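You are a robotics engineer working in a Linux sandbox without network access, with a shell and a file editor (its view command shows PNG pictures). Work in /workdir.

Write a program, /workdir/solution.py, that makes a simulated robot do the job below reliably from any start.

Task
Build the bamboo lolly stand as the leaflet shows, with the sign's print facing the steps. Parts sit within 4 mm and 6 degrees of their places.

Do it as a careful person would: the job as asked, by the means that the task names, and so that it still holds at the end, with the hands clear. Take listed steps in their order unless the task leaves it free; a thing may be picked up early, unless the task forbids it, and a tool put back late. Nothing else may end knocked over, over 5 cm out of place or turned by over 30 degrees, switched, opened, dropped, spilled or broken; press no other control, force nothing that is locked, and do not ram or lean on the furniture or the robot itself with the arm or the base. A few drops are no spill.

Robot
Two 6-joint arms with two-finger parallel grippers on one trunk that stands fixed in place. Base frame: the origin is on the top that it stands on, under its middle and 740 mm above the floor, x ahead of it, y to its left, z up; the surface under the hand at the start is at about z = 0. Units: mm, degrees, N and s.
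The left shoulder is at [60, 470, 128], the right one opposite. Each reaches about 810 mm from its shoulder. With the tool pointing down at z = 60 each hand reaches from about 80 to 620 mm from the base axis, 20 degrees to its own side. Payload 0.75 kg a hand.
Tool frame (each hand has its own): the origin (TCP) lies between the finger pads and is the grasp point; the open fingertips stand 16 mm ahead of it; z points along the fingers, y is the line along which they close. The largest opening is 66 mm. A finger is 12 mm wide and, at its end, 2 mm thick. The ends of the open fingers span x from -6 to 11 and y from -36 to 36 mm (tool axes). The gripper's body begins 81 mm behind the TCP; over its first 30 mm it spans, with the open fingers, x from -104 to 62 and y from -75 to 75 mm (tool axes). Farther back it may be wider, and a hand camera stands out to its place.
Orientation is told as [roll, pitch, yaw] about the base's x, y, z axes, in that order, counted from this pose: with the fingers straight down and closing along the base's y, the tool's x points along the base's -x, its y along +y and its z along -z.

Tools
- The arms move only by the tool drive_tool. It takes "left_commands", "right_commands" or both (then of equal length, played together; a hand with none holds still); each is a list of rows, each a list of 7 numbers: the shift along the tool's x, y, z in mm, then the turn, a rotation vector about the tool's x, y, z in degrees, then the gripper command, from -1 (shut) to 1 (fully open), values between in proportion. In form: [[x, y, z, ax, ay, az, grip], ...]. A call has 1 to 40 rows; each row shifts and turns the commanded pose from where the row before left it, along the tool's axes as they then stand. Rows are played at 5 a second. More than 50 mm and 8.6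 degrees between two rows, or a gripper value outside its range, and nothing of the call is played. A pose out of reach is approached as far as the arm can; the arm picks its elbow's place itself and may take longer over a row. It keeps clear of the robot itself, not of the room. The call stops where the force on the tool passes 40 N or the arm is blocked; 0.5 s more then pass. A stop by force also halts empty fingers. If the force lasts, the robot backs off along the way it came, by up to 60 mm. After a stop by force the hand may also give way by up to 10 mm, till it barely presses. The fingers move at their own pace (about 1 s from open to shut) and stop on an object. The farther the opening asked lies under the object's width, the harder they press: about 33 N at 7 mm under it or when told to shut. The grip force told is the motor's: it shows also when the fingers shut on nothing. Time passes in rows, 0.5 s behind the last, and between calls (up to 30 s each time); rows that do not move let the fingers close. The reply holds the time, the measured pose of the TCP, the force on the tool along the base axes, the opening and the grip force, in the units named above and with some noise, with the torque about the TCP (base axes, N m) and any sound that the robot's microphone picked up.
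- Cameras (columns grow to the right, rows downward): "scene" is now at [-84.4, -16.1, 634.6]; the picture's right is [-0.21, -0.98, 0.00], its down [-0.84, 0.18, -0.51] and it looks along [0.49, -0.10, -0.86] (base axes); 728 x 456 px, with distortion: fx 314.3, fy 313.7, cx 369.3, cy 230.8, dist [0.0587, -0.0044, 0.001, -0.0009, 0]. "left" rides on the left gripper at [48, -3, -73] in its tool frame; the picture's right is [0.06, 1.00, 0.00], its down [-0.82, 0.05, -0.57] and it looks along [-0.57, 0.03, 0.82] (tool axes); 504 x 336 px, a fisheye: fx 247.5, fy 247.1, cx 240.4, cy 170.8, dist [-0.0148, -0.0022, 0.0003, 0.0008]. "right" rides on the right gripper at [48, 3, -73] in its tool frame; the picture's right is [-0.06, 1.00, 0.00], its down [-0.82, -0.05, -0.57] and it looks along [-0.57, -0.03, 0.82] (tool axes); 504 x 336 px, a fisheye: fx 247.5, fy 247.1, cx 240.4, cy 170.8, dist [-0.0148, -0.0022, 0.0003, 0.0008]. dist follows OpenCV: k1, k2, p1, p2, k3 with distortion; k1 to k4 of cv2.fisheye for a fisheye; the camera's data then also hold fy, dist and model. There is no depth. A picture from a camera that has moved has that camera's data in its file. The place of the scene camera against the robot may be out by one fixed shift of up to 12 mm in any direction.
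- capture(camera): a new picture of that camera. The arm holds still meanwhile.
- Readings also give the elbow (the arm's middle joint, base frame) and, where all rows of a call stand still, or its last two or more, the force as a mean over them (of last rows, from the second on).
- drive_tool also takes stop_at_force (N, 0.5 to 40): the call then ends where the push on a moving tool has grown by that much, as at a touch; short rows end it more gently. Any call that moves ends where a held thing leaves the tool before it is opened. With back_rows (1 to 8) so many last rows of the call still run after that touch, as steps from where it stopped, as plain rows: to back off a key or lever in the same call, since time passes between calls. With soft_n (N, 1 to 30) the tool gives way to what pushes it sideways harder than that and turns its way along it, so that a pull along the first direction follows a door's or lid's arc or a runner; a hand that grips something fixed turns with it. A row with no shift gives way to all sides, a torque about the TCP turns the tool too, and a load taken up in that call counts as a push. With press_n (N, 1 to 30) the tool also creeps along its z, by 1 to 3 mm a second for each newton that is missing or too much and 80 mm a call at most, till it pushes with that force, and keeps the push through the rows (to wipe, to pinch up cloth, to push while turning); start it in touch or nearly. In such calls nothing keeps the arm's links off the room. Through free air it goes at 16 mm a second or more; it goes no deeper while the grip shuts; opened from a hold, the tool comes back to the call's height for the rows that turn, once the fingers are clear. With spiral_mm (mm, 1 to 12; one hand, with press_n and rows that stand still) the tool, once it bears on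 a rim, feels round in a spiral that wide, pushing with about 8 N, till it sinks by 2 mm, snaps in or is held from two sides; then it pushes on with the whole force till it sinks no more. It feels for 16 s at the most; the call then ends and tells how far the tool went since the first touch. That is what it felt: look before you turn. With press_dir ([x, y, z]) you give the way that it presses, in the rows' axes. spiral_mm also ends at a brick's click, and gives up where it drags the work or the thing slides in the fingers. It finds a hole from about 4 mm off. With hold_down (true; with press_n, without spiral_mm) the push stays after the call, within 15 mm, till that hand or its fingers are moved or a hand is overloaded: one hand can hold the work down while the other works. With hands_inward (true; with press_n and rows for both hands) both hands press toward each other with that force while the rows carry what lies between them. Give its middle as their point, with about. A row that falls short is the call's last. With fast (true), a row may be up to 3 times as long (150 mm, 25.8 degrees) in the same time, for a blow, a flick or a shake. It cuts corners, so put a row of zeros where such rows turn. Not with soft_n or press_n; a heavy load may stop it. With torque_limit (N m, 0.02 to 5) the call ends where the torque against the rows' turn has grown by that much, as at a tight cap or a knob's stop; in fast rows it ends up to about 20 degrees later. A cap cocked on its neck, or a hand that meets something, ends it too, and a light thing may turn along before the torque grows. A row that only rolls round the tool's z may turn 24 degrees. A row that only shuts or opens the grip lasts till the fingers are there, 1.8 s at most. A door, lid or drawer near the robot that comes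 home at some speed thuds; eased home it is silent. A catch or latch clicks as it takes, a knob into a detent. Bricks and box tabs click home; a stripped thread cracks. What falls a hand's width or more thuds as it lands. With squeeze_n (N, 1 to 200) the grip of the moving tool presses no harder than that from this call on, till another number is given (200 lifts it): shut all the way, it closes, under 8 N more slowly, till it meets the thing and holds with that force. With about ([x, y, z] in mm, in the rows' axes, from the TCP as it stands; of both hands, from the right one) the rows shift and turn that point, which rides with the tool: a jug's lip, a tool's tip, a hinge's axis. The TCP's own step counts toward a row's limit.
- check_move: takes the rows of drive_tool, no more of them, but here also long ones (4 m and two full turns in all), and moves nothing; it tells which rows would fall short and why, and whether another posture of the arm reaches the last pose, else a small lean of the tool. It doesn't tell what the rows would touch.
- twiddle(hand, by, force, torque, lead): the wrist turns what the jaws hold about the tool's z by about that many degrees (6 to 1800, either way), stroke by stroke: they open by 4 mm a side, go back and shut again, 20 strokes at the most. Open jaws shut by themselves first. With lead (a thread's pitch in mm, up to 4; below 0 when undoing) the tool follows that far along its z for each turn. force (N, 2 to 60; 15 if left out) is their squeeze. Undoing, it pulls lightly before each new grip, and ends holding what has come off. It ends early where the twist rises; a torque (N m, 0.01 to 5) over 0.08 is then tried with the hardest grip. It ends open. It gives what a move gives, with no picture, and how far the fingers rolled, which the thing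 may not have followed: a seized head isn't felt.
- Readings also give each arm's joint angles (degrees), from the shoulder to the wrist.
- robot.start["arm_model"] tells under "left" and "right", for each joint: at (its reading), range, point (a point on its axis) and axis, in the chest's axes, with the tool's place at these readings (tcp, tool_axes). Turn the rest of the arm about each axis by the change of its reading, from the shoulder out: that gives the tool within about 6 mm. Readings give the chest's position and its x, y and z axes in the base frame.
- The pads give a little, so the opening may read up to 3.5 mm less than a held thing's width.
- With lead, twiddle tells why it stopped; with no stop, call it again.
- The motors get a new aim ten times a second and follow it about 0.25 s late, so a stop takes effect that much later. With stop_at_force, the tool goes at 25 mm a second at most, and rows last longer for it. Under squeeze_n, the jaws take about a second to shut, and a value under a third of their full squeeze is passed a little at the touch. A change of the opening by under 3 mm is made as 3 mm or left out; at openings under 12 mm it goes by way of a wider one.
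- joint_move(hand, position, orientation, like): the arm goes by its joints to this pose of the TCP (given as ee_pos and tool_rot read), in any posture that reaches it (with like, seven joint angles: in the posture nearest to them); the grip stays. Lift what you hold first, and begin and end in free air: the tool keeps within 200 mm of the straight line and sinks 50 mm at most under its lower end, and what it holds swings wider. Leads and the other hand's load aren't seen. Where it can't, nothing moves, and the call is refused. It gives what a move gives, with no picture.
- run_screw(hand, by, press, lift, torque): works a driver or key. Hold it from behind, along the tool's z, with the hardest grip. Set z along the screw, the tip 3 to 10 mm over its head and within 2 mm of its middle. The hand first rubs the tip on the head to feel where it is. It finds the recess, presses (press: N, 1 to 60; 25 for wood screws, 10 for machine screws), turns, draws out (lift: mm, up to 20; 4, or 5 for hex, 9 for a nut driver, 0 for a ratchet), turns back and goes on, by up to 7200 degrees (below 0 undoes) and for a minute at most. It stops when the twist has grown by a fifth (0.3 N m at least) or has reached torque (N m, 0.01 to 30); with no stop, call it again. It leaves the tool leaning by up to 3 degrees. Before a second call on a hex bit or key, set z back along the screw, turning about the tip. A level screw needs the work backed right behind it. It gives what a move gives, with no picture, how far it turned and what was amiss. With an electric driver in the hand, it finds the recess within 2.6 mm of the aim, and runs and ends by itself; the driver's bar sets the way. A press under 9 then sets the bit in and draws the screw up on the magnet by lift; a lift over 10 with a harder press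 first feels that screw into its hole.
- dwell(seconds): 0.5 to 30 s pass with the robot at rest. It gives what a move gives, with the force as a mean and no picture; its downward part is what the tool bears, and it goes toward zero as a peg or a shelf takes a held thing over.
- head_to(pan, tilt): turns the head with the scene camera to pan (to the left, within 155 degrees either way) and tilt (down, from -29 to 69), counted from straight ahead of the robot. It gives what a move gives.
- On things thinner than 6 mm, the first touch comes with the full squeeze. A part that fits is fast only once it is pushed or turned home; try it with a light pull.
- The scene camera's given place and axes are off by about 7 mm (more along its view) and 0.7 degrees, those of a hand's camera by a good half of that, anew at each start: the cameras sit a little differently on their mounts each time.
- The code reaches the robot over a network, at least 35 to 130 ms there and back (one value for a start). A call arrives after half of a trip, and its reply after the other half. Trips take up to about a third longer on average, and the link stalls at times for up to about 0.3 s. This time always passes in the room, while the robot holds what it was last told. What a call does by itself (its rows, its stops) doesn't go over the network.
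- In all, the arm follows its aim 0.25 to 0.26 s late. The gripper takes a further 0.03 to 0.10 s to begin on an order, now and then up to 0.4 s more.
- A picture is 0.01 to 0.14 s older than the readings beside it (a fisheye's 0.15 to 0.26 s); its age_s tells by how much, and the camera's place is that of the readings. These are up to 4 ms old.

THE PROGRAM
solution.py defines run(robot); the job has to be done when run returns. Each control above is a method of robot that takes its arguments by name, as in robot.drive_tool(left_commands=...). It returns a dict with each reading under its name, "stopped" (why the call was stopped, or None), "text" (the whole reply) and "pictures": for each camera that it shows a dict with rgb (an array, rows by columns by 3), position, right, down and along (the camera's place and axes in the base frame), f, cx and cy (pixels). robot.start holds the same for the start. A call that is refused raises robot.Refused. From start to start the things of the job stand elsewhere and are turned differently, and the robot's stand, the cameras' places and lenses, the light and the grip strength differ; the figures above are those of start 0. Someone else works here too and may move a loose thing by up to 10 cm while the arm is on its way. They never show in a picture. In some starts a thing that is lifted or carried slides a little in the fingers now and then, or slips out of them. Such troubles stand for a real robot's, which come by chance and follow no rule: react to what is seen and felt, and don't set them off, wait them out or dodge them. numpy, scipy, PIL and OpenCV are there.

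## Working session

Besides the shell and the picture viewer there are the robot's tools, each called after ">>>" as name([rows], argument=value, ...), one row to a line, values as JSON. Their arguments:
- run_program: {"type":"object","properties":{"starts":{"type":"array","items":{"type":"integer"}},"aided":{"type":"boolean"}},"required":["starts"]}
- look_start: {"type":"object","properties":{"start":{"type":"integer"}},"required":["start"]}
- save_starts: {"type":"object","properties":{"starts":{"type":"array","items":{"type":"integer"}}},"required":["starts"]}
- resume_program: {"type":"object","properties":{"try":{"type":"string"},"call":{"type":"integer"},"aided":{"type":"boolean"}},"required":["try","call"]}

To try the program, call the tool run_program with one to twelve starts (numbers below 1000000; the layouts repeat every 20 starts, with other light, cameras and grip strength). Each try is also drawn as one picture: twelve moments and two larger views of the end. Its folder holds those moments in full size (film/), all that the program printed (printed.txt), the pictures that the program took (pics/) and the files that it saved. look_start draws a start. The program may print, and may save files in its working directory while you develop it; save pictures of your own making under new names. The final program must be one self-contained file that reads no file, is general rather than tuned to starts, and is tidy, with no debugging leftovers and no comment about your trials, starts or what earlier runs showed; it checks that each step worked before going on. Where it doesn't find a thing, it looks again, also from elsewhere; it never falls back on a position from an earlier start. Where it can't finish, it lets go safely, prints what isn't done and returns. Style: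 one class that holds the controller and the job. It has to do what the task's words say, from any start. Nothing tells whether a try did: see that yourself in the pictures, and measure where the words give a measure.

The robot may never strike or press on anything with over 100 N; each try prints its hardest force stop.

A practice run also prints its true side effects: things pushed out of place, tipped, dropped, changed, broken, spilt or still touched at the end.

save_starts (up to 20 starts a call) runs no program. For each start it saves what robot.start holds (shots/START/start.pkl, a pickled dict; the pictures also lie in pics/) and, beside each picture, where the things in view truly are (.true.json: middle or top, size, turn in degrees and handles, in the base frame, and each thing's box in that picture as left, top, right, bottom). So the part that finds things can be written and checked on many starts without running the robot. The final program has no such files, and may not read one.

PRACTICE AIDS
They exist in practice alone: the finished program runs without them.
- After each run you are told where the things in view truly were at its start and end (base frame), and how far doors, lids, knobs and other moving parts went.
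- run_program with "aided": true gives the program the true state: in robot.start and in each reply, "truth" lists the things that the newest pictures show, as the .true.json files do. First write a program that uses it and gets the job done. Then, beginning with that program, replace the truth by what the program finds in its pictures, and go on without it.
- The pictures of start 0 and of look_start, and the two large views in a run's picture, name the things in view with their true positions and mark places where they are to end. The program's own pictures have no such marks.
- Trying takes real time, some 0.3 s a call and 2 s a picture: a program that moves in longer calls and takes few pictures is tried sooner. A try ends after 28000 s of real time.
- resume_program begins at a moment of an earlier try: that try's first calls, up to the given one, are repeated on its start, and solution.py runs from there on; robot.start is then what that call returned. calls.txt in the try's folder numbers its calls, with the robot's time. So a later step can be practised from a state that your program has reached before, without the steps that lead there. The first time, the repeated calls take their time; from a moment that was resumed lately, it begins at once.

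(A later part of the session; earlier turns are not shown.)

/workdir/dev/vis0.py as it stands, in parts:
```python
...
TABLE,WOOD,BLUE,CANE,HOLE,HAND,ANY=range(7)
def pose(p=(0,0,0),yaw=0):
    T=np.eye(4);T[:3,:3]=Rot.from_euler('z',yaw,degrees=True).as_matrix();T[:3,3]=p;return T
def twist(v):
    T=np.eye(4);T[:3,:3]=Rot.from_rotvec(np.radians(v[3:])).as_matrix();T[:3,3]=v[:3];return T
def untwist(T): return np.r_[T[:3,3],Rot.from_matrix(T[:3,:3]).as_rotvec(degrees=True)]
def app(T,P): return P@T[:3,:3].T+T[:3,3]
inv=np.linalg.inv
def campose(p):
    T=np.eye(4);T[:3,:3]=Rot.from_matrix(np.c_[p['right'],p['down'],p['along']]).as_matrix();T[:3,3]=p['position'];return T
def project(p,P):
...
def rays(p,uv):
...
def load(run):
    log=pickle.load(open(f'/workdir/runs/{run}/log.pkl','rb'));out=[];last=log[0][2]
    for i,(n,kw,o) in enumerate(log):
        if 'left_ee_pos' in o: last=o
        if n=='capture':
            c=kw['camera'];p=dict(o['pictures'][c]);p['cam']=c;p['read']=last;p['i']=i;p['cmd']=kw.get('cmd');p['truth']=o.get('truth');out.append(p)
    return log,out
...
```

View /workdir/dev/m1.png

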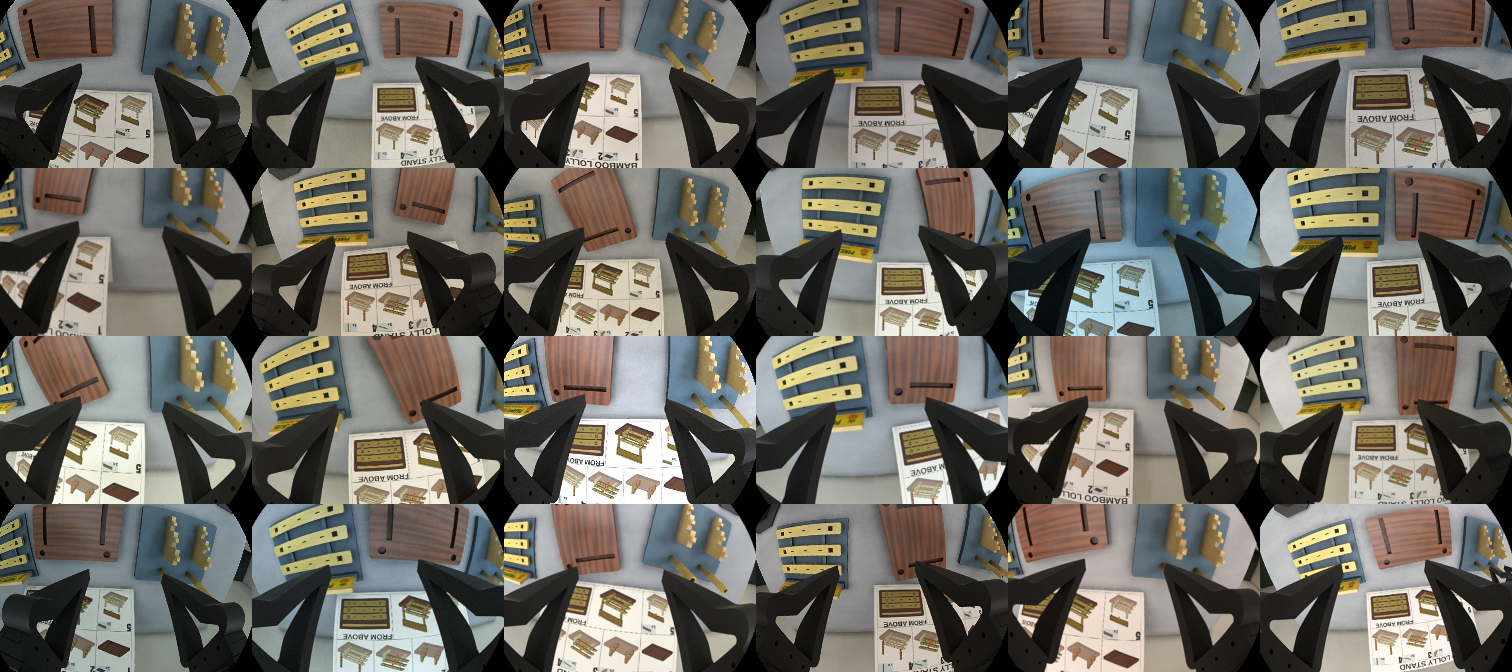

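```bash
cd /workdir/dev; cat > vis1.py <<'E'
from vis0 import *
from scipy.ndimage import map_coordinates
G0=dict(b_r=10,slot_x=80,slot_w=13.5,slot_y0=-75,slot_y1=39,hole_x=103,hole_y=63,hole_r=9.5,
 s_l=113,s_t=12,st1=37.7,st2=75.3,h1=41,h2=66,h3=91,ty1=-38,ty2=0,ty3=38,t_w=12,t_h=12,t_m=6,t_top=8,t_tx=8,
 p_r=8.5,p_bore=5,p_h=150,
 r_r=6,r_hx=80,r_hw=13.5,r_hv=13.5,r_sx=55,r_sl=11,r_sw=3,r_t=9,r_z=18,r_y0=-87.5,r_p=62,r_w=32,
 rb_h=8,rb_r=2,bat_x=55,bat_w=8,bat_y0=-110,bat_y1=60,hold_w=24,hold_l=240,sign_y=95,sign_h=60,sign_t=12,
 pb_r=10,pb_sy=-34.5,pb_py=72.5,pb_x=50,peg_x=103,peg_r=4,peg_l=13)
def ring(x0,x1,y0,y1,r=0,n=4):
    if r==0: return np.array([[x1,y1],[x0,y1],[x0,y0],[x1,y0]],float)
    out=[]
    for k,(cx,cy) in enumerate([(x1-r,y1-r),(x0+r,y1-r),(x0+r,y0+r),(x1-r,y0+r)]):
        a=np.radians(90*k+np.linspace(0,90,n+1));out.append(np.c_[cx+r*np.cos(a),cy+r*np.sin(a)])
    return np.vstack(out)
def circle(x,y,r,n=24):
    a=np.arange(n)*2*np.pi/n;return np.c_[x+r*np.cos(a),y+r*np.sin(a)]
def loft(mat,lo,z0,z1,hi=None):
    hi=lo if hi is None else hi;n=len(lo)
    A=np.c_[lo,np.full(n,z0)];B=np.c_[hi,np.full(n,z1)];A2=np.roll(A,-1,0);B2=np.roll(B,-1,0)
    N=np.cross(A2-A,B-A);N/=np.linalg.norm(N,axis=1)[:,None];up=np.tile([0,0,1.],(n,1))
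    planes=np.vstack([np.c_[N,(N*A).sum(1)],[0,0,1,z1],[0,0,-1,-z0]])
    E=np.stack([B,B2,N,up],1)
    if mat!=HOLE: E=np.concatenate([E,np.stack([A,A2,N,-up],1),np.stack([A,B,N,np.roll(N,1,0)],1)])
    V=np.vstack([A,B]);c=(V.min(0)+V.max(0))/2
    return dict(mat=mat,planes=planes,edges=E,c=c,r=np.linalg.norm(V-c,axis=1).max())
def shapes(G):
    g=type('g',(),G);S={}
    dec=lambda poly,z:loft(HOLE,poly,z-1,z+.02)
    S['base']=[loft(WOOD,ring(-130,130,-85,85,g.b_r),0,24)]
    for s in(-1,1):
        S['base']+=[dec(ring(s*g.slot_x-g.slot_w/2,s*g.slot_x+g.slot_w/2,g.slot_y0,g.slot_y1),24),dec(circle(s*g.hole_x,g.hole_y,g.hole_r),24)]
    y0=-g.s_l/2;t=g.s_t/2;S['side']=[]
    for a,b,h,ty in((y0,y0+g.st1,g.h1,g.ty1),(y0+g.st1,y0+g.st2,g.h2,g.ty2),(y0+g.st2,-y0,g.h3,g.ty3)):
        w=ring(-t,t,ty-g.t_w/2,ty+g.t_w/2)
        S['side']+=[loft(CANE,ring(-t,t,a,b),0,h),loft(CANE,w,h-.01,h+g.t_m),loft(CANE,w,h+g.t_m,h+g.t_h,ring(-g.t_tx/2,g.t_tx/2,ty-g.t_top/2,ty+g.t_top/2))]
    S['pole']=[loft(CANE,circle(0,0,g.p_r),0,g.p_h),dec(circle(0,0,g.p_bore,16),g.p_h)]
    S['rail']=[loft(CANE,ring(-115,115,-g.r_w/2,g.r_w/2,g.r_r,3),0,g.r_t)]
    S['rail']+=[dec(ring(s*g.r_hx-g.r_hw/2,s*g.r_hx+g.r_hw/2,-g.r_hv/2,g.r_hv/2),g.r_t) for s in(-1,1)]
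    S['rail']+=[dec(ring(s*g.r_sx-g.r_sl/2,s*g.r_sx+g.r_sl/2,-g.r_sw/2,g.r_sw/2),g.r_t) for s in(-1,0,1)]
    S['sign']=[loft(CANE,ring(-115,115,-g.sign_t/2,g.sign_t/2),0,g.sign_h)]+[loft(CANE,circle(s*g.peg_x,0,g.peg_r,12),-g.peg_l,0) for s in(-1,1)]
    S['pboard']=[loft(BLUE,ring(-125,125,-110,110,g.pb_r),0,16)]
    S['rboard']=[loft(BLUE,ring(-130,130,-115,115,g.rb_r,2),0,g.rb_h),loft(BLUE,ring(-g.hold_l/2,g.hold_l/2,g.sign_y-g.hold_w/2,g.sign_y+g.hold_w/2),g.rb_h-1,24)]
    S['rboard']+=[loft(BLUE,ring(s*g.bat_x-g.bat_w/2,s*g.bat_x+g.bat_w/2,g.bat_y0,g.bat_y1),g.rb_h-1,g.r_z) for s in(-1,1)]
    return S
def layout(G,W):
    g=type('g',(),G)
    B=[('base',W['base']),('pboard',W['pboard']),('rboard',W['rboard'])]
    for s in(-1,1): B+=[('side',W['pboard']@pose([s*g.pb_x,g.pb_sy,5])),('pole',W['pboard']@pose([s*g.pb_x,g.pb_py,5]))]
    B+=[('rail',W['rboard']@pose([0,g.r_y0+k*g.r_p,g.r_z])) for k in range(3)]
    B+=[('sign',W.get('sign',W['rboard']@pose([0,g.sign_y,24])))]
    return B
def cast(S,bodies,Tc,D):
    """first hits of camera-frame rays D: distance, material, world normal, body"""
    n=len(D);Dw=D@Tc[:3,:3].T;t=np.where(Dw[:,2]<-1e-3,-Tc[2,3]/np.minimum(Dw[:,2],-1e-3),5e3)
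    H=Tc[:3,3]+Dw*t[:,None];mat=np.where((t<5e3)&(abs(H[:,0]-300)<380)&(abs(H[:,1])<650),TABLE,ANY)
    N=np.tile([0,0,1.],(n,1));who=np.full(n,-1)
    for b,(kind,T) in enumerate(bodies):
        M=inv(T)@Tc;o=M[:3,3];d=D@M[:3,:3].T
        for s in S[kind]:
            c=s['c']-o;c2=c@c-s['r']**2
            i=np.flatnonzero(d@c>np.sqrt(c2)) if c2>0 else np.arange(n)
            if not len(i): continue
            pl=s['planes'];den=d[i]@pl[:,:3].T;q=(pl[:,3]-pl[:,:3]@o)/np.where(abs(den)<1e-12,1e-12,den)
            ent=np.where(den<0,q,-1e9);f=ent.argmax(1);t0=ent[np.arange(len(i)),f];t1=np.where(den>=0,q,1e9).min(1)
            ok=(t0<t1)&(t0>0)&(t0<t[i]);i=i[ok]
            t[i]=t0[ok];mat[i]=s['mat'];N[i]=pl[f[ok],:3]@T[:3,:3].T;who[i]=b
    return t,mat,N,who
def samples(p,S,bodies,Tc,use,gap=4):
    out=[];H,W=p['rgb'].shape[:2]
    for b in use:
        kind,T=bodies[b];E=np.concatenate([s['edges'] for s in S[kind]]);M=inv(Tc)@T;o=inv(M)[:3,3]
        v=o-E[:,0];f1=(v*E[:,2]).sum(1)>0;f2=(v*E[:,3]).sum(1)>0
        e=np.flatnonzero((f1!=f2)|(f1&f2&((E[:,2]*E[:,3]).sum(1)<0.5)))
        A,B=app(M,E[e,0]),app(M,E[e,1]);mid=(A+B)/2
        L=np.linalg.norm(project(p,A)-project(p,mid),axis=1)+np.linalg.norm(project(p,B)-project(p,mid),axis=1)
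        k=np.clip(np.round(L/gap+.2),0,120).astype(int);ei=np.repeat(e,k)
        fr=(np.arange(k.sum())-np.repeat(np.cumsum(k)-k,k)+.5)/np.repeat(k,k)
        d=E[ei,1]-E[ei,0];X=E[ei,0]+d*fr[:,None];P=app(M,X)
        uv=project(p,P);tg=project(p,app(M,X+.05*d/np.linalg.norm(d,axis=1)[:,None]))-uv
        tg/=np.linalg.norm(tg,axis=1)[:,None]+1e-12
        out.append((np.full(len(ei),b),ei,fr,X,P,uv,np.c_[-tg[:,1],tg[:,0]]))
    s=dict(zip(('b','e','fr','X','P','uv','n'),map(np.concatenate,zip(*out))))
    keep=lambda m:{k:v[m] for k,v in s.items()}
    s=keep((s['uv']>4).all(1)&(s['uv']<[W-5,H-5]).all(1)&(s['P'][:,2]>5))
    n=len(s['b']);r=np.linalg.norm(s['P'],axis=1);offs=(-.4,.4,-2.5,2.5)
    t,mat,N,who=cast(S,bodies,Tc,np.vstack([s['P']/r[:,None]]+[rays(p,s['uv']+o*s['n']) for o in offs]))
    t=t.reshape(5,n);mat=mat.reshape(5,n);N=N.reshape(5,n,3)
    s['m']=mat[1:3].T;s['up']=N[1:3,:,2].T
    crease=(mat[1]==mat[2])
    same=lambda i,j:(mat[i]==mat[j])&((N[i]*N[j]).sum(1)>.6)
    wide=np.where(crease,same(1,3)&same(2,4)&(abs(N[1,:,2]-N[2,:,2])>.6),(mat[1]==mat[3])&(mat[2]==mat[4]))
    return keep((t[0]>r-.6)&wide)
MEAN={TABLE:(0,0,0),WOOD:(.45,-.22,-.55),BLUE:(-.33,.1,-.6),CANE:(.17,-.7,-.1),HOLE:(.15,-.15,-1.7),HAND:(.03,-.05,-1.6)}
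SD={TABLE:(.05,.06,.35),WOOD:(.16,.12,.45),BLUE:(.12,.1,.5),CANE:(.09,.3,.5),HOLE:(.35,.35,.6),HAND:(.07,.09,.4)}
def feats(c):
    c=c+4;return np.stack([np.log(c[...,0]/c[...,1]),np.log(c[...,2]/c[...,1]),np.log(c.mean(-1))],-1)
def prepare(p,S,bodies,Tc):
    im=cv2.GaussianBlur(p['rgb'].astype(np.float32),(0,0),.7);F=feats(im);H,W=im.shape[:2]
    uv=np.mgrid[6:W:10,6:H:10].reshape(2,-1).T;_,mat,_,_=cast(S,bodies,Tc,rays(p,uv.astype(float)))
    f=F[uv[:,1],uv[:,0]];ok=(mat<=BLUE)&(f[:,2]>np.log(55))
    ref=np.array([MEAN[m] for m in(TABLE,WOOD,BLUE)])[mat[ok]]
    d=f[ok]-ref;w=np.median(d,0)
    for bw in(.15,.08,.05,.05):
        k=np.exp(-.5*(((d-w)/[bw,bw,bw*6])**2).sum(1))*np.where(mat[ok]==TABLE,3,1);w=k@d/k.sum()
    F=F-w;L=np.stack([np.exp(-.5*(((F-MEAN[m])/SD[m])**2).sum(-1))/np.prod(SD[m]) for m in range(6)]+[np.ones((H,W))*.3],-1)
    L/=L.sum(-1,keepdims=True)
    L[...,HOLE]=np.maximum(L[...,HOLE],1/(1+np.exp((F[...,2]+.9)*6))*(1-.0*L[...,HAND]))
    L[...,ANY]=1-L[...,[WOOD,BLUE,CANE]].sum(-1)
    p['im']=im;p['F']=F;p['L']=L.astype(np.float32);p['white']=w
def look(a,uv):
    sh=uv.shape[:-1];q=uv.reshape(sh[0],-1,2).astype(np.float32)
    return np.dstack([cv2.remap(np.ascontiguousarray(a[...,k:k+4]),q,None,cv2.INTER_LINEAR) for k in range(0,a.shape[2],4)]).reshape(*sh,-1)
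def search(p,s,R):
    t=np.arange(-R-3,R+3.1,.5);uv=s['uv'][:,None]+t[None,:,None]*s['n'][:,None]
    c=look(p['im'],uv);L=look(p['L'],uv);n=len(c);i=np.arange(n)
    d=c[:,2:]-c[:,:-2];g=np.linalg.norm(d,axis=2)[:,4:-4]
    a=L[i,:,s['m'][:,0]][:,:-10];b=L[i,:,s['m'][:,1]][:,10:]
    v=c.mean(2);rel=(v[:,10:]-v[:,:-10])/(v[:,10:]+v[:,:-10]+8)
    want=np.where(s['m'][:,0]==s['m'][:,1],np.sign(s['up'][:,1]-s['up'][:,0]),(s['m'][:,0]==HOLE)*1.-(s['m'][:,1]==HOLE))
    pol=np.where(want[:,None]!=0,np.clip(want[:,None]*rel/.12,0,1),1)
    q=(np.sqrt(a*b)*pol*g/(g+3))[:,1:-1];t=t[6:-6]
    peak=(g[:,1:-1]>=g[:,:-2])&(g[:,1:-1]>g[:,2:])
    sc=q*peak*g[:,1:-1]**.3*np.exp(-.5*(t/(.8*R))**2);j=sc.argmax(1)
    g0,g1,g2=g[i,j],g[i,j+1],g[i,j+2]
    off=t[j]+.25*(g2-g0)/np.maximum(2*g1-g0-g2,1e-6)
    ok=(q[i,j]>.25)&peak[i,j]
    s['to']=s['uv']+np.where(ok,off,0)[:,None]*s['n'];s['q']=np.where(ok,q[i,j],0)
    return s
def jac(p,P,n):
    u=project(p,P);return np.stack([((project(p,P+e)-u)*n).sum(1) for e in np.eye(3)*.01],1)/.01
def coarse(p,S,bodies,Tc,use,sd=(8,8,8,3,3,3),seed=0):
    s=samples(p,S,bodies,Tc,use,6);m=s['m'][:,0]!=s['m'][:,1];s={k:v[m] for k,v in s.items()}
    rng=np.random.default_rng(seed);k=rng.permutation(len(s['b']))[:250];s={a:v[k] for a,v in s.items()}
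    mu=np.zeros(6);C=np.diag(np.square(sd));i=np.arange(len(k));H,W=p['L'].shape[:2]
    for blur in(8,6,5,4,3,2.5,2,1.5):
        L=cv2.GaussianBlur(p['L'],(0,0),blur);v=rng.multivariate_normal(mu,C,400)
        R=Rot.from_rotvec(v[:,3:],degrees=True).as_matrix()
        uv=project(p,np.einsum('knj,kji->kni',s['P'][None]-v[:,None,:3],R))
        def at(o,m):
            q=np.round(uv+o*s['n']).astype(int);return L[np.clip(q[...,1],0,H-1),np.clip(q[...,0],0,W-1),m]
        o=1+blur*.7;a,b=s['m'].T
        sc=(np.maximum(at(-o,a)-at(o,a),0)*np.maximum(at(o,b)-at(-o,b),0))**.5
        sc=sc.mean(1)-.002*((v/sd)**2).sum(1);top=v[np.argsort(-sc)[:30]]
        mu=top[:15].mean(0);C=np.cov(top.T)*1.2+np.diag(np.square(sd))*.002
    return Tc@twist(mu)
def refine(p,S,bodies,Tc,use,Rs=(10,6,4,3,2.5),sd=(20,20,20,6,6,6)):
    T0=Tc
    for R in Rs:
        s=search(p,samples(p,S,bodies,Tc,use),R);Xw=app(Tc,s['P'])
        for it in range(4):
            P=app(inv(Tc),Xw);r=((project(p,P)-s['to'])*s['n']).sum(1);g=jac(p,P,s['n'])
            J=np.c_[-g,np.radians(np.cross(g,P))];c=max(.5,R/(3+2*it));w=s['q']/(1+(r/c)**2)/.5**2
            Pi=np.diag(1/np.square(sd));Hs=J.T@(J*w[:,None])
            Tc=Tc@twist(-np.linalg.solve(Hs+Pi,J.T@(w*r)+Pi@untwist(inv(T0)@Tc)))
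    s['r']=r;s['H']=Hs
    return Tc,s
def draw(p,S,bodies,Tc,s=None,z=2):
    im=cv2.resize(p['rgb'][:,:,::-1],None,fx=z,fy=z,interpolation=cv2.INTER_CUBIC)
    q=samples(p,S,bodies,Tc,range(len(bodies)),2) if s is None else s
    for k,u in enumerate(q['uv']):
        col=(0,255,0) if s is None or (s['q'][k]>0 and abs(s['r'][k])<1) else ((0,0,255) if s['q'][k]>0 else (255,0,255))
        cv2.circle(im,tuple(np.round((u+.5)*z-.5).astype(int)),1,col,-1)
    return im
def grid(ims,cols):
    H=max(i.shape[0] for i in ims);W=max(i.shape[1] for i in ims)
    ims=[np.pad(i,((0,H-i.shape[0]),(0,W-i.shape[1]),(0,0))) for i in ims]
    while len(ims)%cols: ims.append(np.zeros_like(ims[0]))
    return np.vstack([np.hstack(ims[k:k+cols]) for k in range(0,len(ims),cols)])
E
cat > t3.py <<'E'
from vis1 import *
import time
log,P=load('004_start0')
W=dict(base=pose([321,-57,0],93),pboard=pose([341,280,0],-90.3),rboard=pose([359,-379,0],-78.7))
S=shapes(G0);B=layout(G0,W);ims=[];res={}
for k,p in enumerate(P):
    if 1<=k<=11: use=[0]
    elif 12<=k<=21: use=[2,7,8,9,10]
    elif 29<=k<=39: use=[1,3,4,5,6]
    else: continue
    t=time.time();T0=campose(p);prepare(p,S,B,T0);T=coarse(p,S,B,T0,use);prepare(p,S,B,T);t1=time.time();T,s=refine(p,S,B,T,use)
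    print(k,untwist(inv(T0)@T).round(1),len(s['r']),(s['q']>0).mean().round(2),np.median(abs(s['r'][s['q']>0])).round(2),p['white'].round(2),round(t1-t,2),round(time.time()-t1,2))
    res[k]=(T,use)
    if k in(2,5,13,16,30,33): ims.append(draw(p,S,B,T,s,1.5))
pickle.dump(res,open('res0.pkl','wb'))
cv2.imwrite('m1.png',grid(ims,2))
E
python3 t3.py
```

```text
1 [ 6.  27.  10.4  3.1 -3.3 -2. ] 355 0.6 0.29 [-0.02 -0.01  5.01] 0.25 0.03
2 [ 5.3 17.2 12.5  2.1 -3.4 -2. ] 428 0.61 0.32 [-0.02 -0.01  4.84] 0.22 0.03
3 [-10.4  -6.5   7.1  -1.9  -1.   -1.3] 414 0.53 0.5 [-0.03 -0.    4.93] 0.22 0.03
4 [-13.6   4.4   2.4   2.2   0.8  -0.6] 403 0.64 0.54 [-0.03 -0.01  5.01] 0.22 0.03
5 [-19.6   5.3   3.5   2.7   2.3  -0.9] 382 0.64 0.37 [-0.02 -0.01  5.02] 0.21 0.03
6 [-3.9  3.   4.6  0.7 -0.7 -4. ] 372 0.57 0.26 [-0.02 -0.01  5.05] 0.23 0.03
7 [-1.7  1.   4.8 -2.6 -0.6 -3.8] 435 0.64 0.33 [-0.02 -0.01  4.87] 0.22 0.03
8 [-1.4  7.   0.6  2.1 -2.7 -2.1] 355 0.45 0.17 [-0.03 -0.    5.01] 0.22 0.03
9 [ 4.  -1.1  6.3 -2.6 -2.7 -2.9] 504 0.54 0.23 [-0.03 -0.01  4.87] 0.21 0.03
10 [-10.5  -9.4   2.7  -0.    1.6   0.1] 407 0.55 0.4 [-0.02 -0.01  5.02] 0.21 0.03
11 [ 14.1 -15.9  10.6  -6.3  -3.6  -3.3] 398 0.56 0.42 [-0.03 -0.    4.9 ] 0.21 0.03
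12 [ 0.3  7.4  2.3  0.4 -3.3 -2.3] 837 0.79 0.33 [-0.02 -0.    5.07] 0.22 0.07
13 [-0.5  7.1  1.9  0.4 -3.2 -2.8] 1036 0.55 0.33 [-0.02 -0.    4.89] 0.22 0.08
14 [-2.6  6.1  1.8  0.1 -2.7 -3.5] 1094 0.55 0.26 [-0.02 -0.    5.07] 0.23 0.08
15 [-3.9  5.2  3.2 -0.1 -0.6 -4.3] 1168 0.7 0.27 [-0.02 -0.01  4.96] 0.23 0.08
16 [-0.5  3.9  4.2 -2.9  0.2 -3.6] 1065 0.74 0.21 [-0.02 -0.01  4.93] 0.23 0.08
17 [-1.5 -1.3  4.5 -3.9  1.4 -2. ] 912 0.73 0.31 [-0.02 -0.01  4.94] 0.23 0.07
18 [-2.8 -1.   6.7 -3.4 -0.3 -2.9] 948 0.68 0.33 [-0.02 -0.    4.96] 0.22 0.08
19 [-5.   8.6  0.1  2.3 -1.5 -3. ] 1061 0.66 0.26 [-0.02 -0.    5.06] 0.22 0.07
20 [-7.8  7.6 -2.1  3.4 -0.1 -2.1] 905 0.7 0.29 [-0.02 -0.01  5.01] 0.22 0.07
21 [-6.7  5.2 -0.1  2.9  1.7 -1.7] 945 0.7 0.28 [-0.02 -0.01  5.04] 0.22 0.08
29 [ 0.4 -2.8 -7.9 -0.9 -0.1 -0.2] 420 0.87 0.31 [-0.03 -0.    4.98] 0.22 0.05
30 [  0.8  -2.4 -10.2  -1.   -0.6  -0.1] 528 0.9 0.31 [-0.03 -0.    5.05] 0.22 0.05
31 [ 0.5 -0.5 -9.6 -0.9  0.2  0.5] 549 0.79 0.26 [-0.03  0.    5.02] 0.21 0.05
32 [ 0.6  2.  -9.2  0.2  0.8  1. ] 532 0.8 0.32 [-0.03 -0.    5.01] 0.23 0.05
33 [ -0.7  -0.6 -10.1   1.4   0.4   0.9] 492 0.85 0.32 [-0.03 -0.    4.98] 0.21 0.05
34 [ -1.1  -0.9 -10.3   1.6   0.1   0.8] 570 0.78 0.3 [-0.03  0.    4.93] 0.22 0.06
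35 [ -0.6   0.3 -13.1   1.3   0.7   1.4] 474 0.8 0.23 [-0.03  0.    4.95] 0.22 0.05
36 [ 1.4  1.1 -8.9 -0.5  0.7  0.8] 493 0.87 0.25 [-0.03 -0.    4.85] 0.22 0.05
37 [ 1.3  2.7 -8.5  1.   0.7  0.8] 458 0.75 0.31 [-0.03  0.    4.98] 0.22 0.05
38 [ 0.4 -0.7 -9.6 -1.   0.2  0.5] 524 0.8 0.26 [-0.03  0.    5.03] 0.21 0.05
39 [  1.4  -2.  -11.7  -0.2  -0.9  -0.4] 510 0.82 0.25 [-0.02 -0.    4.81] 0.21 0.05
```

View /workdir/dev/m1.png

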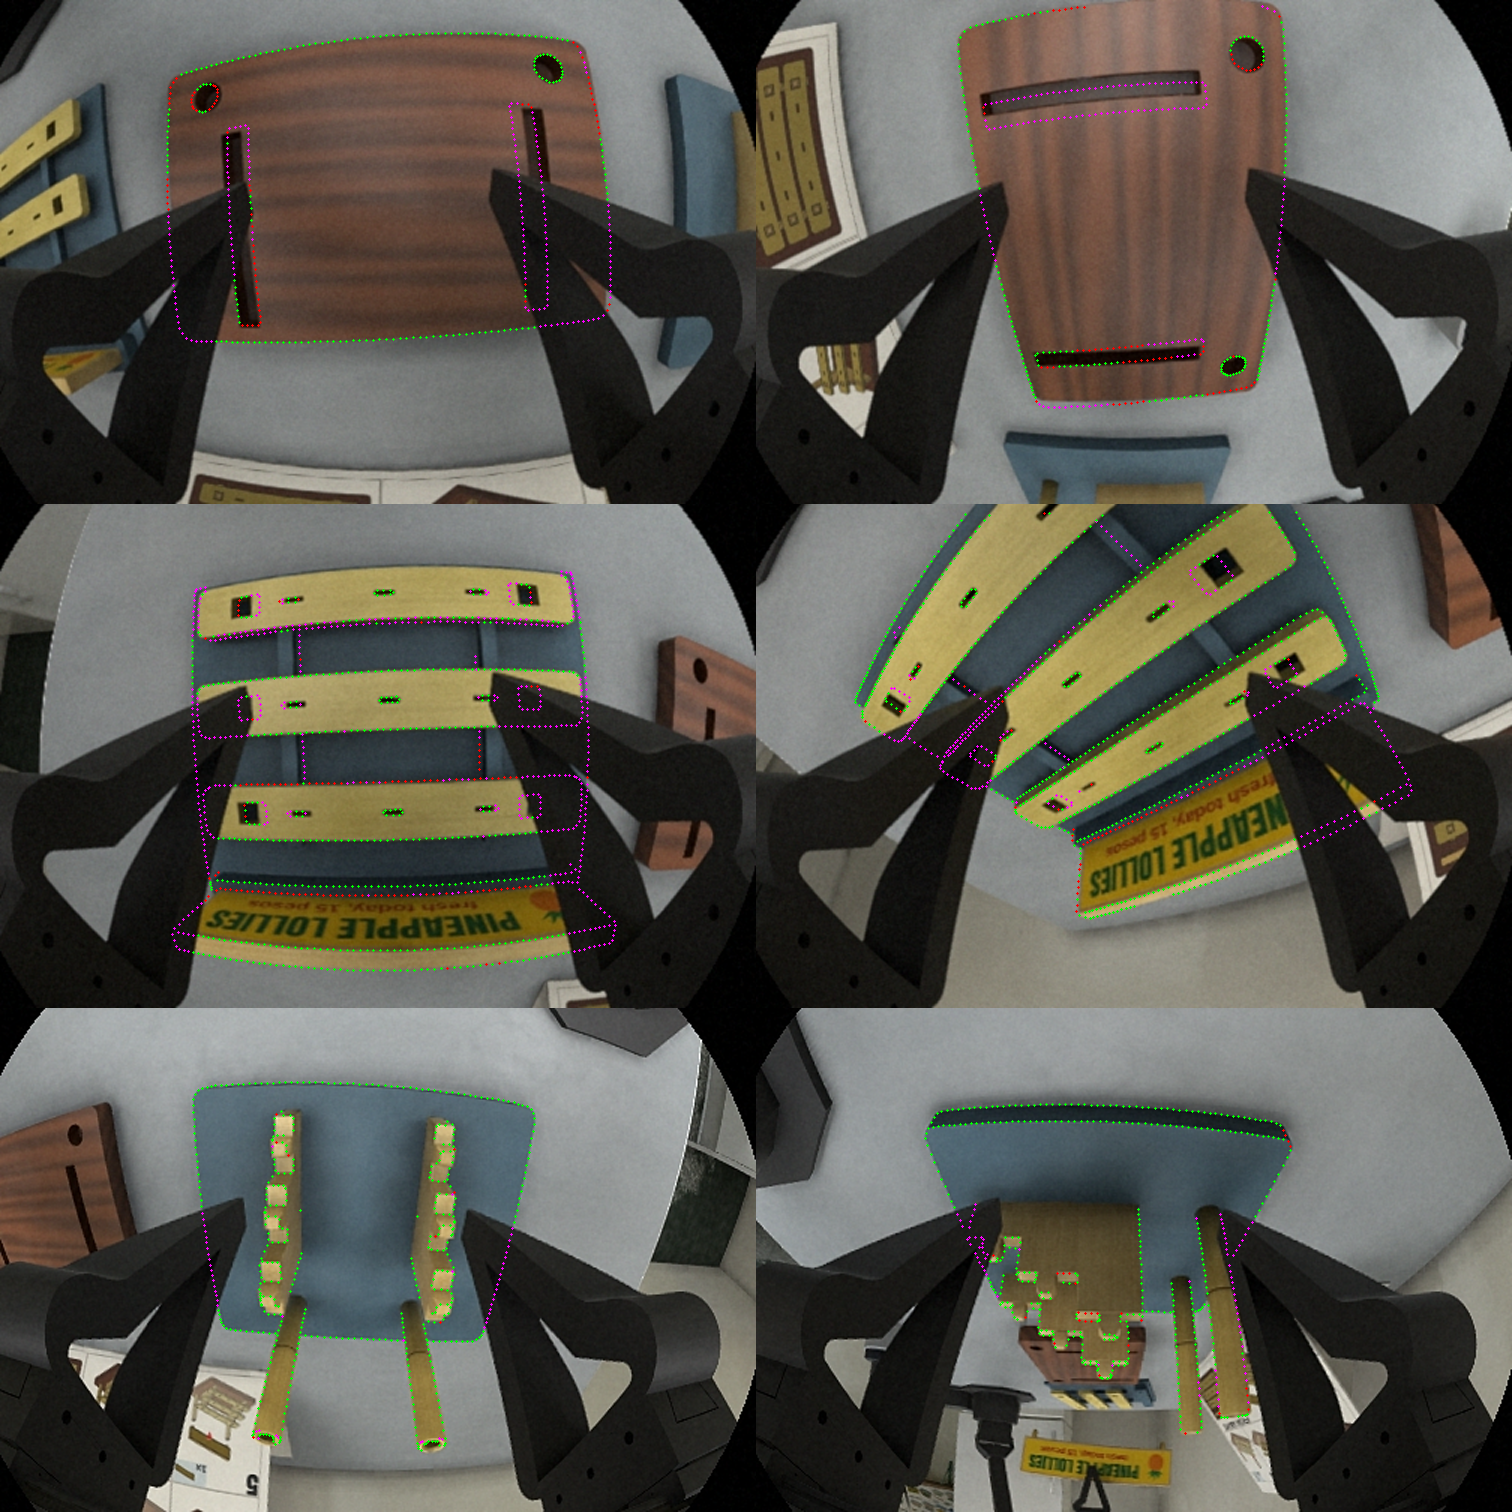

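```bash
cd /workdir/dev; cat > t4.py <<'E'
from vis1 import *
log,P=load('004_start0')
W=dict(base=pose([321,-57,0],93),pboard=pose([341,280,0],-90.3),rboard=pose([359,-379,0],-78.7))
res=pickle.load(open('res0.pkl','rb'));G=dict(G0);G.update(slot_x=85,r_hx=85,hole_x=103,bat_x=60,slot_y1=37)
names=[k for k in G if k not in('peg_x','peg_r','peg_l')]
def world(G,s):
    S=shapes(G);B=layout(G,W);return S,B
def pts(S,B,s):
    X=np.zeros((len(s['b']),3))
    for b in np.unique(s['b']):
        E=np.concatenate([x['edges'] for x in S[B[b][0]]]);m=s['b']==b
        X[m]=app(B[b][1],E[s['e'][m],0]+(E[s['e'][m],1]-E[s['e'][m],0])*s['fr'][m,None])
    return X
for it,R in enumerate((6,5,4,3,3,2.5,2.5,2.5)):
    S=shapes(G);B=layout(G,W);pert=[]
    for n in names:
        G2=dict(G);G2[n]+=.01;pert.append((shapes(G2),layout(G2,W)))
    ks=list(res);N=len(names);A=np.zeros((N+6*len(ks),)*2);b=np.zeros(len(A));allr=[]
    for j,k in enumerate(ks):
        p=P[k];T,use=res[k];prepare(p,S,B,T)
        T,s=refine(p,S,B,T,use,(R,R));res[k]=(T,use)
        X=pts(S,B,s);Pc=app(inv(T),X);r=((project(p,Pc)-s['to'])*s['n']).sum(1);g=jac(p,Pc,s['n']);gw=g@T[:3,:3].T
        J=np.c_[np.stack([((pts(S2,B2,s)-X)*gw).sum(1)/.01 for S2,B2 in pert],1),-g,np.radians(np.cross(g,Pc))]
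        w=s['q']/(1+(r/max(.5,R/5))**2)/.25;idx=np.r_[0:N,N+6*j:N+6*j+6]
        A[np.ix_(idx,idx)]+=J.T@(J*w[:,None]);b[idx]+=J.T@(w*r);allr.append(r[s['q']>0])
    A[np.arange(len(A)),np.arange(len(A))]+=.1
    d=-np.linalg.solve(A,b);sd=np.sqrt(np.diag(inv(A)))
    for i,n in enumerate(names):G[n]+=d[i]
    for j,k in enumerate(ks): res[k]=(res[k][0]@twist(d[N+6*j:N+6*j+6]),res[k][1])
    allr=np.concatenate(allr);print(it,len(allr),np.median(abs(allr)))
print(', '.join(f'{n}={G[n]:.2f}({sd[i]:.2f})' for i,n in enumerate(names)))
pickle.dump((G,res),open('res1.pkl','wb'))
S=shapes(G);B=layout(G,W);ims=[]
for k in(8,14,15,34):
    T,s=refine(P[k],S,B,*res[k],(2.5,));ims.append(draw(P[k],S,B,T,s,1.5))
cv2.imwrite('m1.png',grid(ims,2))
E
python3 t4.py
```

```text
0 15383 0.29633532741508845
1 15469 0.16631699774923933
2 15465 0.15279161911262826
3 15447 0.15118400869585488
4 15424 0.1515334430352655
5 15420 0.14993142213059316
6 15393 0.14827766287275704
7 15398 0.1489444492926429
b_r=8.08(0.20), slot_x=85.06(0.03), slot_w=12.86(0.04), slot_y0=-75.50(0.08), slot_y1=38.65(0.06), hole_x=100.00(0.05), hole_y=64.05(0.04), hole_r=9.52(0.03), s_l=112.54(0.11), s_t=11.69(0.05), st1=37.59(0.11), st2=75.26(0.12), h1=39.62(0.10), h2=64.77(0.08), h3=89.86(0.08), ty1=-37.66(0.10), ty2=-0.07(0.09), ty3=37.63(0.09), t_w=11.70(0.09), t_h=13.53(0.16), t_m=9.57(0.17), t_top=7.07(0.38), t_tx=6.89(0.43), p_r=8.87(0.03), p_bore=5.20(0.05), p_h=149.63(0.10), r_r=5.02(0.13), r_hx=85.05(0.04), r_hw=13.14(0.06), r_hv=13.20(0.05), r_sx=52.03(0.05), r_sl=11.33(0.07), r_sw=3.11(0.04), r_t=8.54(0.08), r_z=18.01(0.15), r_y0=-88.01(0.05), r_p=62.05(0.02), r_w=31.98(0.02), rb_h=6.48(0.14), rb_r=2.28(0.36), bat_x=59.91(0.06), bat_w=9.84(0.13), bat_y0=-110.24(0.18), bat_y1=59.28(0.22), hold_w=25.50(0.12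), hold_l=236.96(0.38), sign_y=95.47(0.08), sign_h=58.40(0.09), sign_t=11.14(0.05), pb_r=7.90(0.19), pb_sy=-35.12(0.07), pb_py=71.93(0.08), pb_x=50.01(0.02)
```

View /workdir/dev/m1.png

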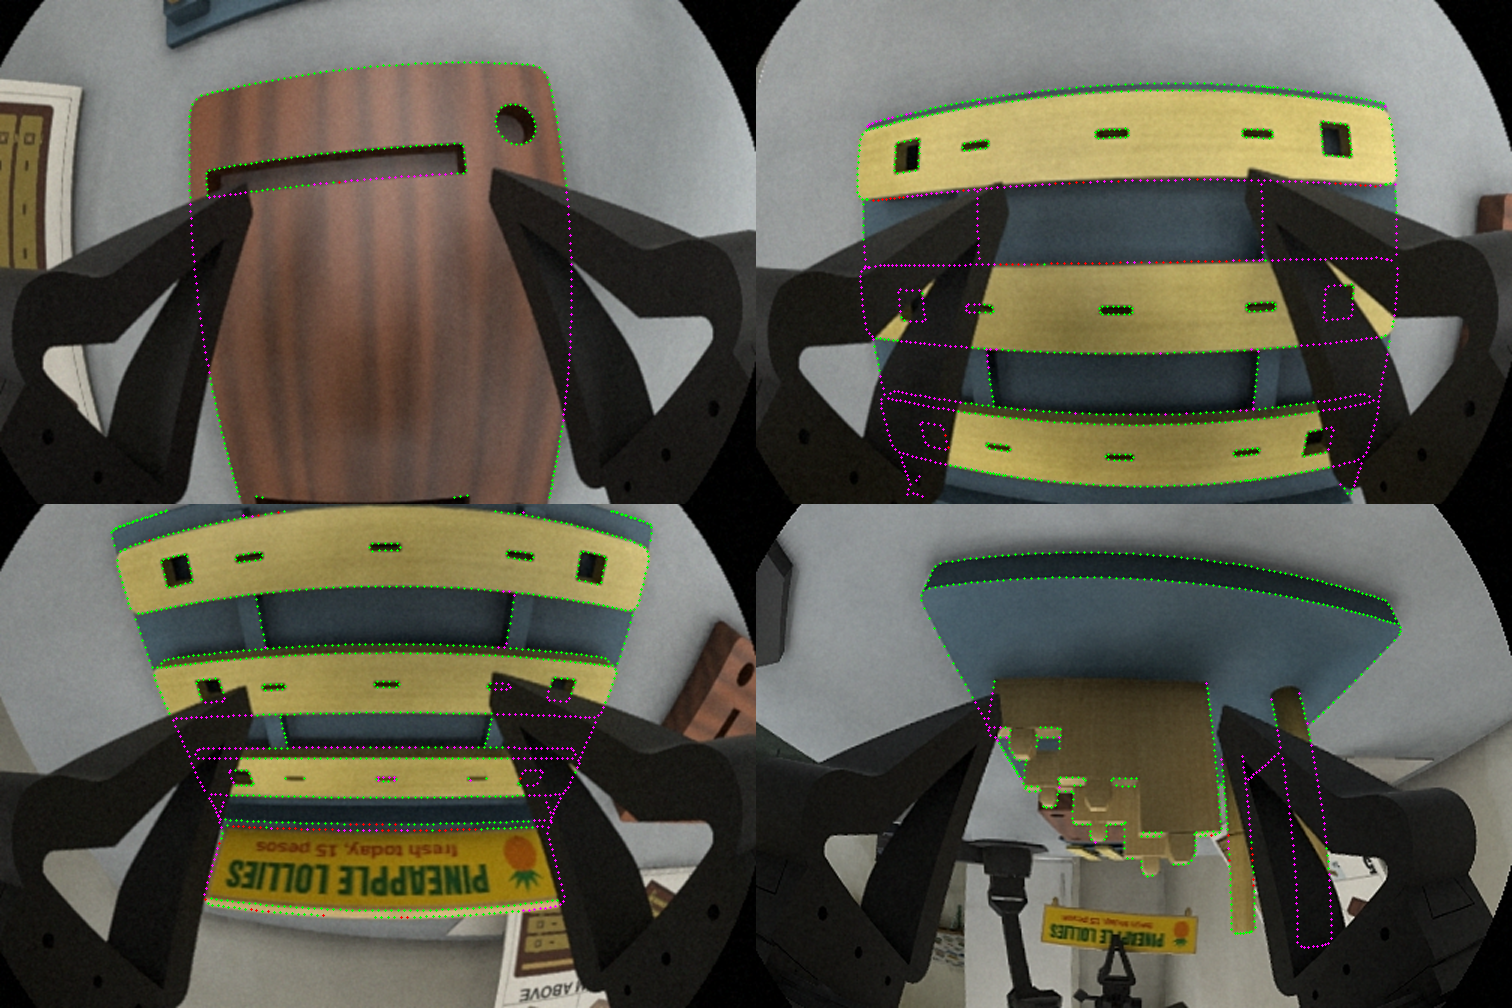

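```bash
cd /workdir/dev
cat > kin0.py <<'E'
from vis0 import *
R0=np.diag([-1.,1,-1])
def rpy(r): return Rot.from_euler('xyz',r,degrees=True).as_matrix()@R0
def T_(p,R):
    T=np.eye(4);T[:3,:3]=R;T[:3,3]=p;return T
JI=[0,1,3,4,5,6]
class Arm:
    def __init__(s,start,h):
        m=start['arm_model'][h];c=np.array([0,0,128.])
        s.q0=np.array(m['at'])[JI];s.pt=np.array(m['point'])[JI]+c;s.ax=np.array(m['axis'])[JI];s.ax/=np.linalg.norm(s.ax,axis=1)[:,None]
        s.T0=T_(np.array(m['tcp'])+c,Rot.from_matrix(np.array(m['tool_axes']).T).as_matrix())
    def fk(s,q):
        T=np.eye(4);A=[];P=[]
        Rs=Rot.from_rotvec(s.ax*np.radians(q-s.q0)[:,None]).as_matrix()
        for j in range(6):
            A.append(T[:3,:3]@s.ax[j]);P.append(app(T,s.pt[j]));T=T@T_(s.pt[j]-Rs[j]@s.pt[j],Rs[j])
        T=T@s.T0;A=np.array(A);P=np.array(P)
        J=np.vstack([np.radians(np.cross(A,T[:3,3]-P)).T,A.T])
        return T,J,A,P
    def ik(s,T,q):
        for _ in range(20):
            F,J,_,_=s.fk(q);e=np.r_[T[:3,3]-F[:3,3],Rot.from_matrix(T[:3,:3]@F[:3,:3].T).as_rotvec(degrees=True)]
            q=q+np.linalg.solve(J,e)
            if abs(e).max()<1e-4:break
        return q
def reading(o,h): return T_(o[h+'_ee_pos'],rpy(o[h+'_tool_rot']))
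E
cat > t5.py <<'E'
from kin0 import *
from scipy.optimize import least_squares
np.set_printoptions(suppress=True,linewidth=200,precision=2)
log,P=load('004_start0');G,res=pickle.load(open('res1.pkl','rb'));st=log[0][2]
for h in('right','left'):
    arm=Arm(st,h);print(h,'zero',arm.fk(np.zeros(6))[0][:3].round(2),arm.fk(np.zeros(6))[3].round(1),arm.fk(np.zeros(6))[2].round(3),sep='\n')
    X=inv(reading(st,h))@campose(st['pictures'][h]);print(X[:3].round(3))
    D=[]
    for k,(T,use) in res.items():
        p=P[k]
        if p['cam']!=h: continue
        q=np.array(p['read'][h+'_joint angles'])[JI];Tr=campose(p)@inv(X);q2=arm.ik(Tr,q);qc=arm.ik(p['cmd'][h],q);qt=arm.ik(T@inv(X),q)
        print(k,q2.round(1),'chk',abs(q2-q).max().round(2),'cmd-read',qc-q2,'true-read',qt-q2)
E
python3 t5.py
```

```text
right
zero
[[   1.     -0.     -0.    119.53]
 [   0.      1.     -0.   -469.93]
 [   0.      0.      1.    927.91]]
[[  60.  -470.    80. ]
 [  60.  -470.   128. ]
 [ 119.6 -470.   428.1]
 [ 119.6 -470.   628.1]
 [ 119.6 -470.   728.1]
 [ 119.7 -470.   832.9]]
[[ 0.  0.  1.]
 [ 0.  1.  0.]
 [ 0.  1.  0.]
 [-0.  0.  1.]
 [-0.  1.  0.]
 [-0. -0.  1.]]
[[ -0.06  -0.82  -0.57  48.41]
 [  1.    -0.05  -0.04   2.9 ]
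 [  0.    -0.57   0.82 -73.98]]
1 [ 51.4  39.7  39.4  21.  115.4  57.7] chk 0.42 cmd-read [-0.31 -0.57  1.65  0.27 -0.79 -0.34] true-read [ 0.85  1.22 -1.68 -3.91  1.45 -0.51]
2 [ 47.6  47.2  38.3  23.4 113.9  53.3] chk 0.49 cmd-read [-0.16  0.34 -0.04  0.38 -0.23 -0.01] true-read [ 0.86  1.47 -2.15 -3.9   1.64 -0.35]
3 [ 54.4  41.5  50.6   5.4 109.1  15.7] chk 0.19 cmd-read [ 0.27 -2.34  0.81 -0.15 -0.35 -0.2 ] true-read [ 0.88  1.44 -2.03 -3.84  1.26 -0.44]
4 [ 62.2  47.8  36.  -12.9 118.2 -31.4] chk 0.13 cmd-read [ 0.05 -0.06  0.61  0.02 -0.64 -0.2 ] true-read [ 1.04  2.72 -4.36 -3.8   2.3  -0.77]
5 [ 55.7  22.7  76.5  -3.   86.6 -33.9] chk 0.14 cmd-read [-0.38 -1.96  0.73  0.09 -0.5  -0.55] true-read [ 1.11  1.49 -1.86 -3.46  1.04 -0.2 ]
6 [ 56.7   5.3 107.2   0.8  58.7  -3.8] chk 0.14 cmd-read [ 0.14 -1.3   0.41 -0.19 -0.2   0.38] true-read [ 0.91  1.18 -1.15 -3.74  0.5  -0.19]
7 [ 69.4   9.4 100.   -8.9  63.9  52.9] chk 0.07 cmd-read [-0.14  0.68 -0.62  0.5   0.41 -0.46] true-read [ 0.79  0.93 -0.98 -4.04  1.08 -0.22]
8 [ 60.3  38.   64.9 -14.5 103.  -29.7] chk 0.16 cmd-read [-0.1   0.31 -0.15 -0.29  0.17 -0.24] true-read [ 1.04  1.82 -2.47 -3.63  1.39 -0.33]
9 [44.3 34.1 77.  20.2 92.9 40.9] chk 0.28 cmd-read [-0.18 -1.88  0.39  0.22 -0.13  0.03] true-read [ 0.84  1.03 -1.2  -3.96  1.03 -0.29]
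10 [ 58.3  29.4  67.4 -14.2  89.8 -70.7] chk 0.19 cmd-read [-0.03 -1.89  0.1  -0.06  0.06 -0.47] true-read [ 1.27  1.46 -1.77 -3.24  1.12 -0.11]
11 [56.9 28.7 68.2 15.  85.6 85.7] chk 0.21 cmd-read [ 0.22 -1.57 -0.21  0.08  0.18  0.21] true-read [ 0.91  0.65 -0.54 -3.98  1.09 -0.38]
12 [ 14.7   3.2  91.8   3.  109.2   5.1] chk 0.15 cmd-read [ 0.45  1.15 -1.31 -0.66  0.81  0.34] true-read [ 1.27  1.21 -1.29 -3.65  0.63 -0.14]
13 [ 15.1  10.6  98.1   3.1 100.5   5. ] chk 0.14 cmd-read [ 0.34  0.64 -0.18 -0.37  0.22  0.1 ] true-read [ 1.11  1.33 -1.46 -3.66  0.76 -0.19]
14 [ 17.4  10.7 114.6   4.3  85.1   6.1] chk 0.17 cmd-read [ 0.05 -0.51 -0.03 -0.54  0.05  0.02] true-read [ 1.07  1.23 -1.31 -3.68  0.67 -0.12]
15 [ 18.7 -20.8 136.6  -1.2  55.    9.7] chk 0.11 cmd-read [ 0.31 -0.73 -0.02 -0.75  0.13  0.25] true-read [ 1.07  1.2  -1.02 -3.79  0.36 -0.01]
16 [ 34.  -13.2 129.1  -9.9  59.3  69.1] chk 0.08 cmd-read [ 0.16  1.1  -0.92 -0.41  0.63 -0.11] true-read [ 0.73  0.75 -0.74 -3.94  0.87 -0.34]
17 [ 25.9  -5.2 112.9   5.2  70.5 104.1] chk 0.14 cmd-read [-0.1   0.92 -0.81 -0.02  0.31  0.08] true-read [ 1.09  0.56 -0.43 -3.79  1.05 -0.17]
18 [  5.7  -5.6 114.9  26.5  74.8  78. ] chk 0.23 cmd-read [ 0.26 -0.64 -0.25 -0.56  0.3   0.3 ] true-read [ 1.13  0.57 -0.39 -3.78  0.73 -0.29]
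19 [ 17.1  -4.8 113.   -7.3  85.4 -30.8] chk 0.12 cmd-read [ 0.31 -0.75 -0.26 -0.74  0.19 -0.33] true-read [ 1.49  1.48 -1.38 -3.38  0.57  0.17]
20 [ 26.9  -4.3 111.9 -23.2  80.9 -66.6] chk 0.12 cmd-read [ 0.53  0.62 -0.09 -0.97 -0.17 -0.27] true-read [ 1.68  1.49 -1.32 -3.2   0.86  0.34]
21 [  7.7  -5.6 114.7  -4.5  71.7 -90.8] chk 0.14 cmd-read [ 0.01 -0.82 -0.2  -0.78  0.06  0.08] true-read [ 1.96  1.13 -1.12 -3.1   0.85  0.5 ]
left
zero
[[  1.     0.    -0.   119.47]
 [ -0.     1.     0.   470.08]
 [  0.    -0.     1.   927.73]]
[[ 60.  470.   80. ]
 [ 60.  470.  128. ]
 [119.5 470.  428. ]
 [119.5 470.1 628.1]
 [119.5 470.  728. ]
 [119.5 470.  832.7]]
[[ 0.  0. -1.]
 [ 0.  1.  0.]
 [ 0.  1. -0.]
 [-0. -0. -1.]
 [ 0.  1. -0.]
 [-0. -0. -1.]]
[[  0.06  -0.82  -0.57  46.41]
 [  1.     0.05   0.03  -3.24]
 [ -0.    -0.57   0.82 -72.62]]
29 [ 28.3   6.5  77.1  13.1 117.6  32. ] chk 0.2 cmd-read [ 0.41  0.86 -0.54  0.13  0.08  0.59] true-read [ 0.56 -1.33 -0.06 -0.25  0.1   0.75]
30 [ 40.2 -11.7 110.3   3.6  85.6  39.6] chk 0.07 cmd-read [ 0.48 -0.55  0.3  -0.27 -0.15  0.67] true-read [ 1.41 -2.01  0.4  -0.49  0.22  1.23]
31 [ 32.4 -13.8 112.4  -0.1  86.7  -7.6] chk 0.27 cmd-read [ 0.37 -0.65  0.4  -0.55  0.04  0.38] true-read [ 0.4  -2.02  0.33 -0.57  0.41  0.13]
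32 [ 24.   -9.4 107.5  -3.8  83.9 -65.4] chk 0.36 cmd-read [ 0.78  0.51 -0.28 -0.78 -0.1   0.8 ] true-read [-0.12 -1.31 -0.27 -0.83  0.23 -0.44]
33 [ -12.5   -8.1  122.8   26.5   72.7 -112.4] chk 0.41 cmd-read [ 0.47 -0.18  0.68 -0.81 -0.58  0.78] true-read [-1.15 -1.15  0.22 -1.42 -0.27 -0.7 ]
34 [ -12.2   -7.5  135.    38.9   66.2 -123.3] chk 0.42 cmd-read [ 0.33 -0.22  0.35 -0.98 -0.29  1.35] true-read [-1.44 -1.12  0.4  -1.79 -0.32 -0.66]
35 [-14.6 -32.1 149.6  35.6  59.7 -92.5] chk 0.5 cmd-read [ 1.42 -1.31 -0.04 -1.76 -0.46  2.72] true-read [-2.81 -2.6   0.71 -1.79  1.38 -1.36]
36 [ 40.6   1.9  92.  -18.6 101.8 -50.4] chk 0.3 cmd-read [ 0.5   0.76 -0.05 -0.4  -0.03  0.21] true-read [ 0.27 -0.84 -0.83 -0.65  0.33 -0.54]
37 [  22.1   -0.2   95.    -4.2   84.3 -107.6] chk 0.52 cmd-read [ 0.56 -0.86  0.2  -0.69  0.08  0.69] true-read [ 0.02 -0.54 -0.88 -0.72  0.01 -0.29]
38 [ 32.1 -15.3 112.2  -0.3  88.1  -8.3] chk 0.25 cmd-read [ 0.58 -0.38 -0.02 -0.31  0.36  0.92] true-read [ 0.37 -2.01  0.32 -0.58  0.38  0.11]
39 [ 44.9  -6.6 102.7   5.2  84.   84.1] chk 0.15 cmd-read [ 0.14  0.84 -0.55 -0.11 -0.02  0.38] true-read [ 1.73 -1.28 -0.22 -0.41  0.01  1.62]
```

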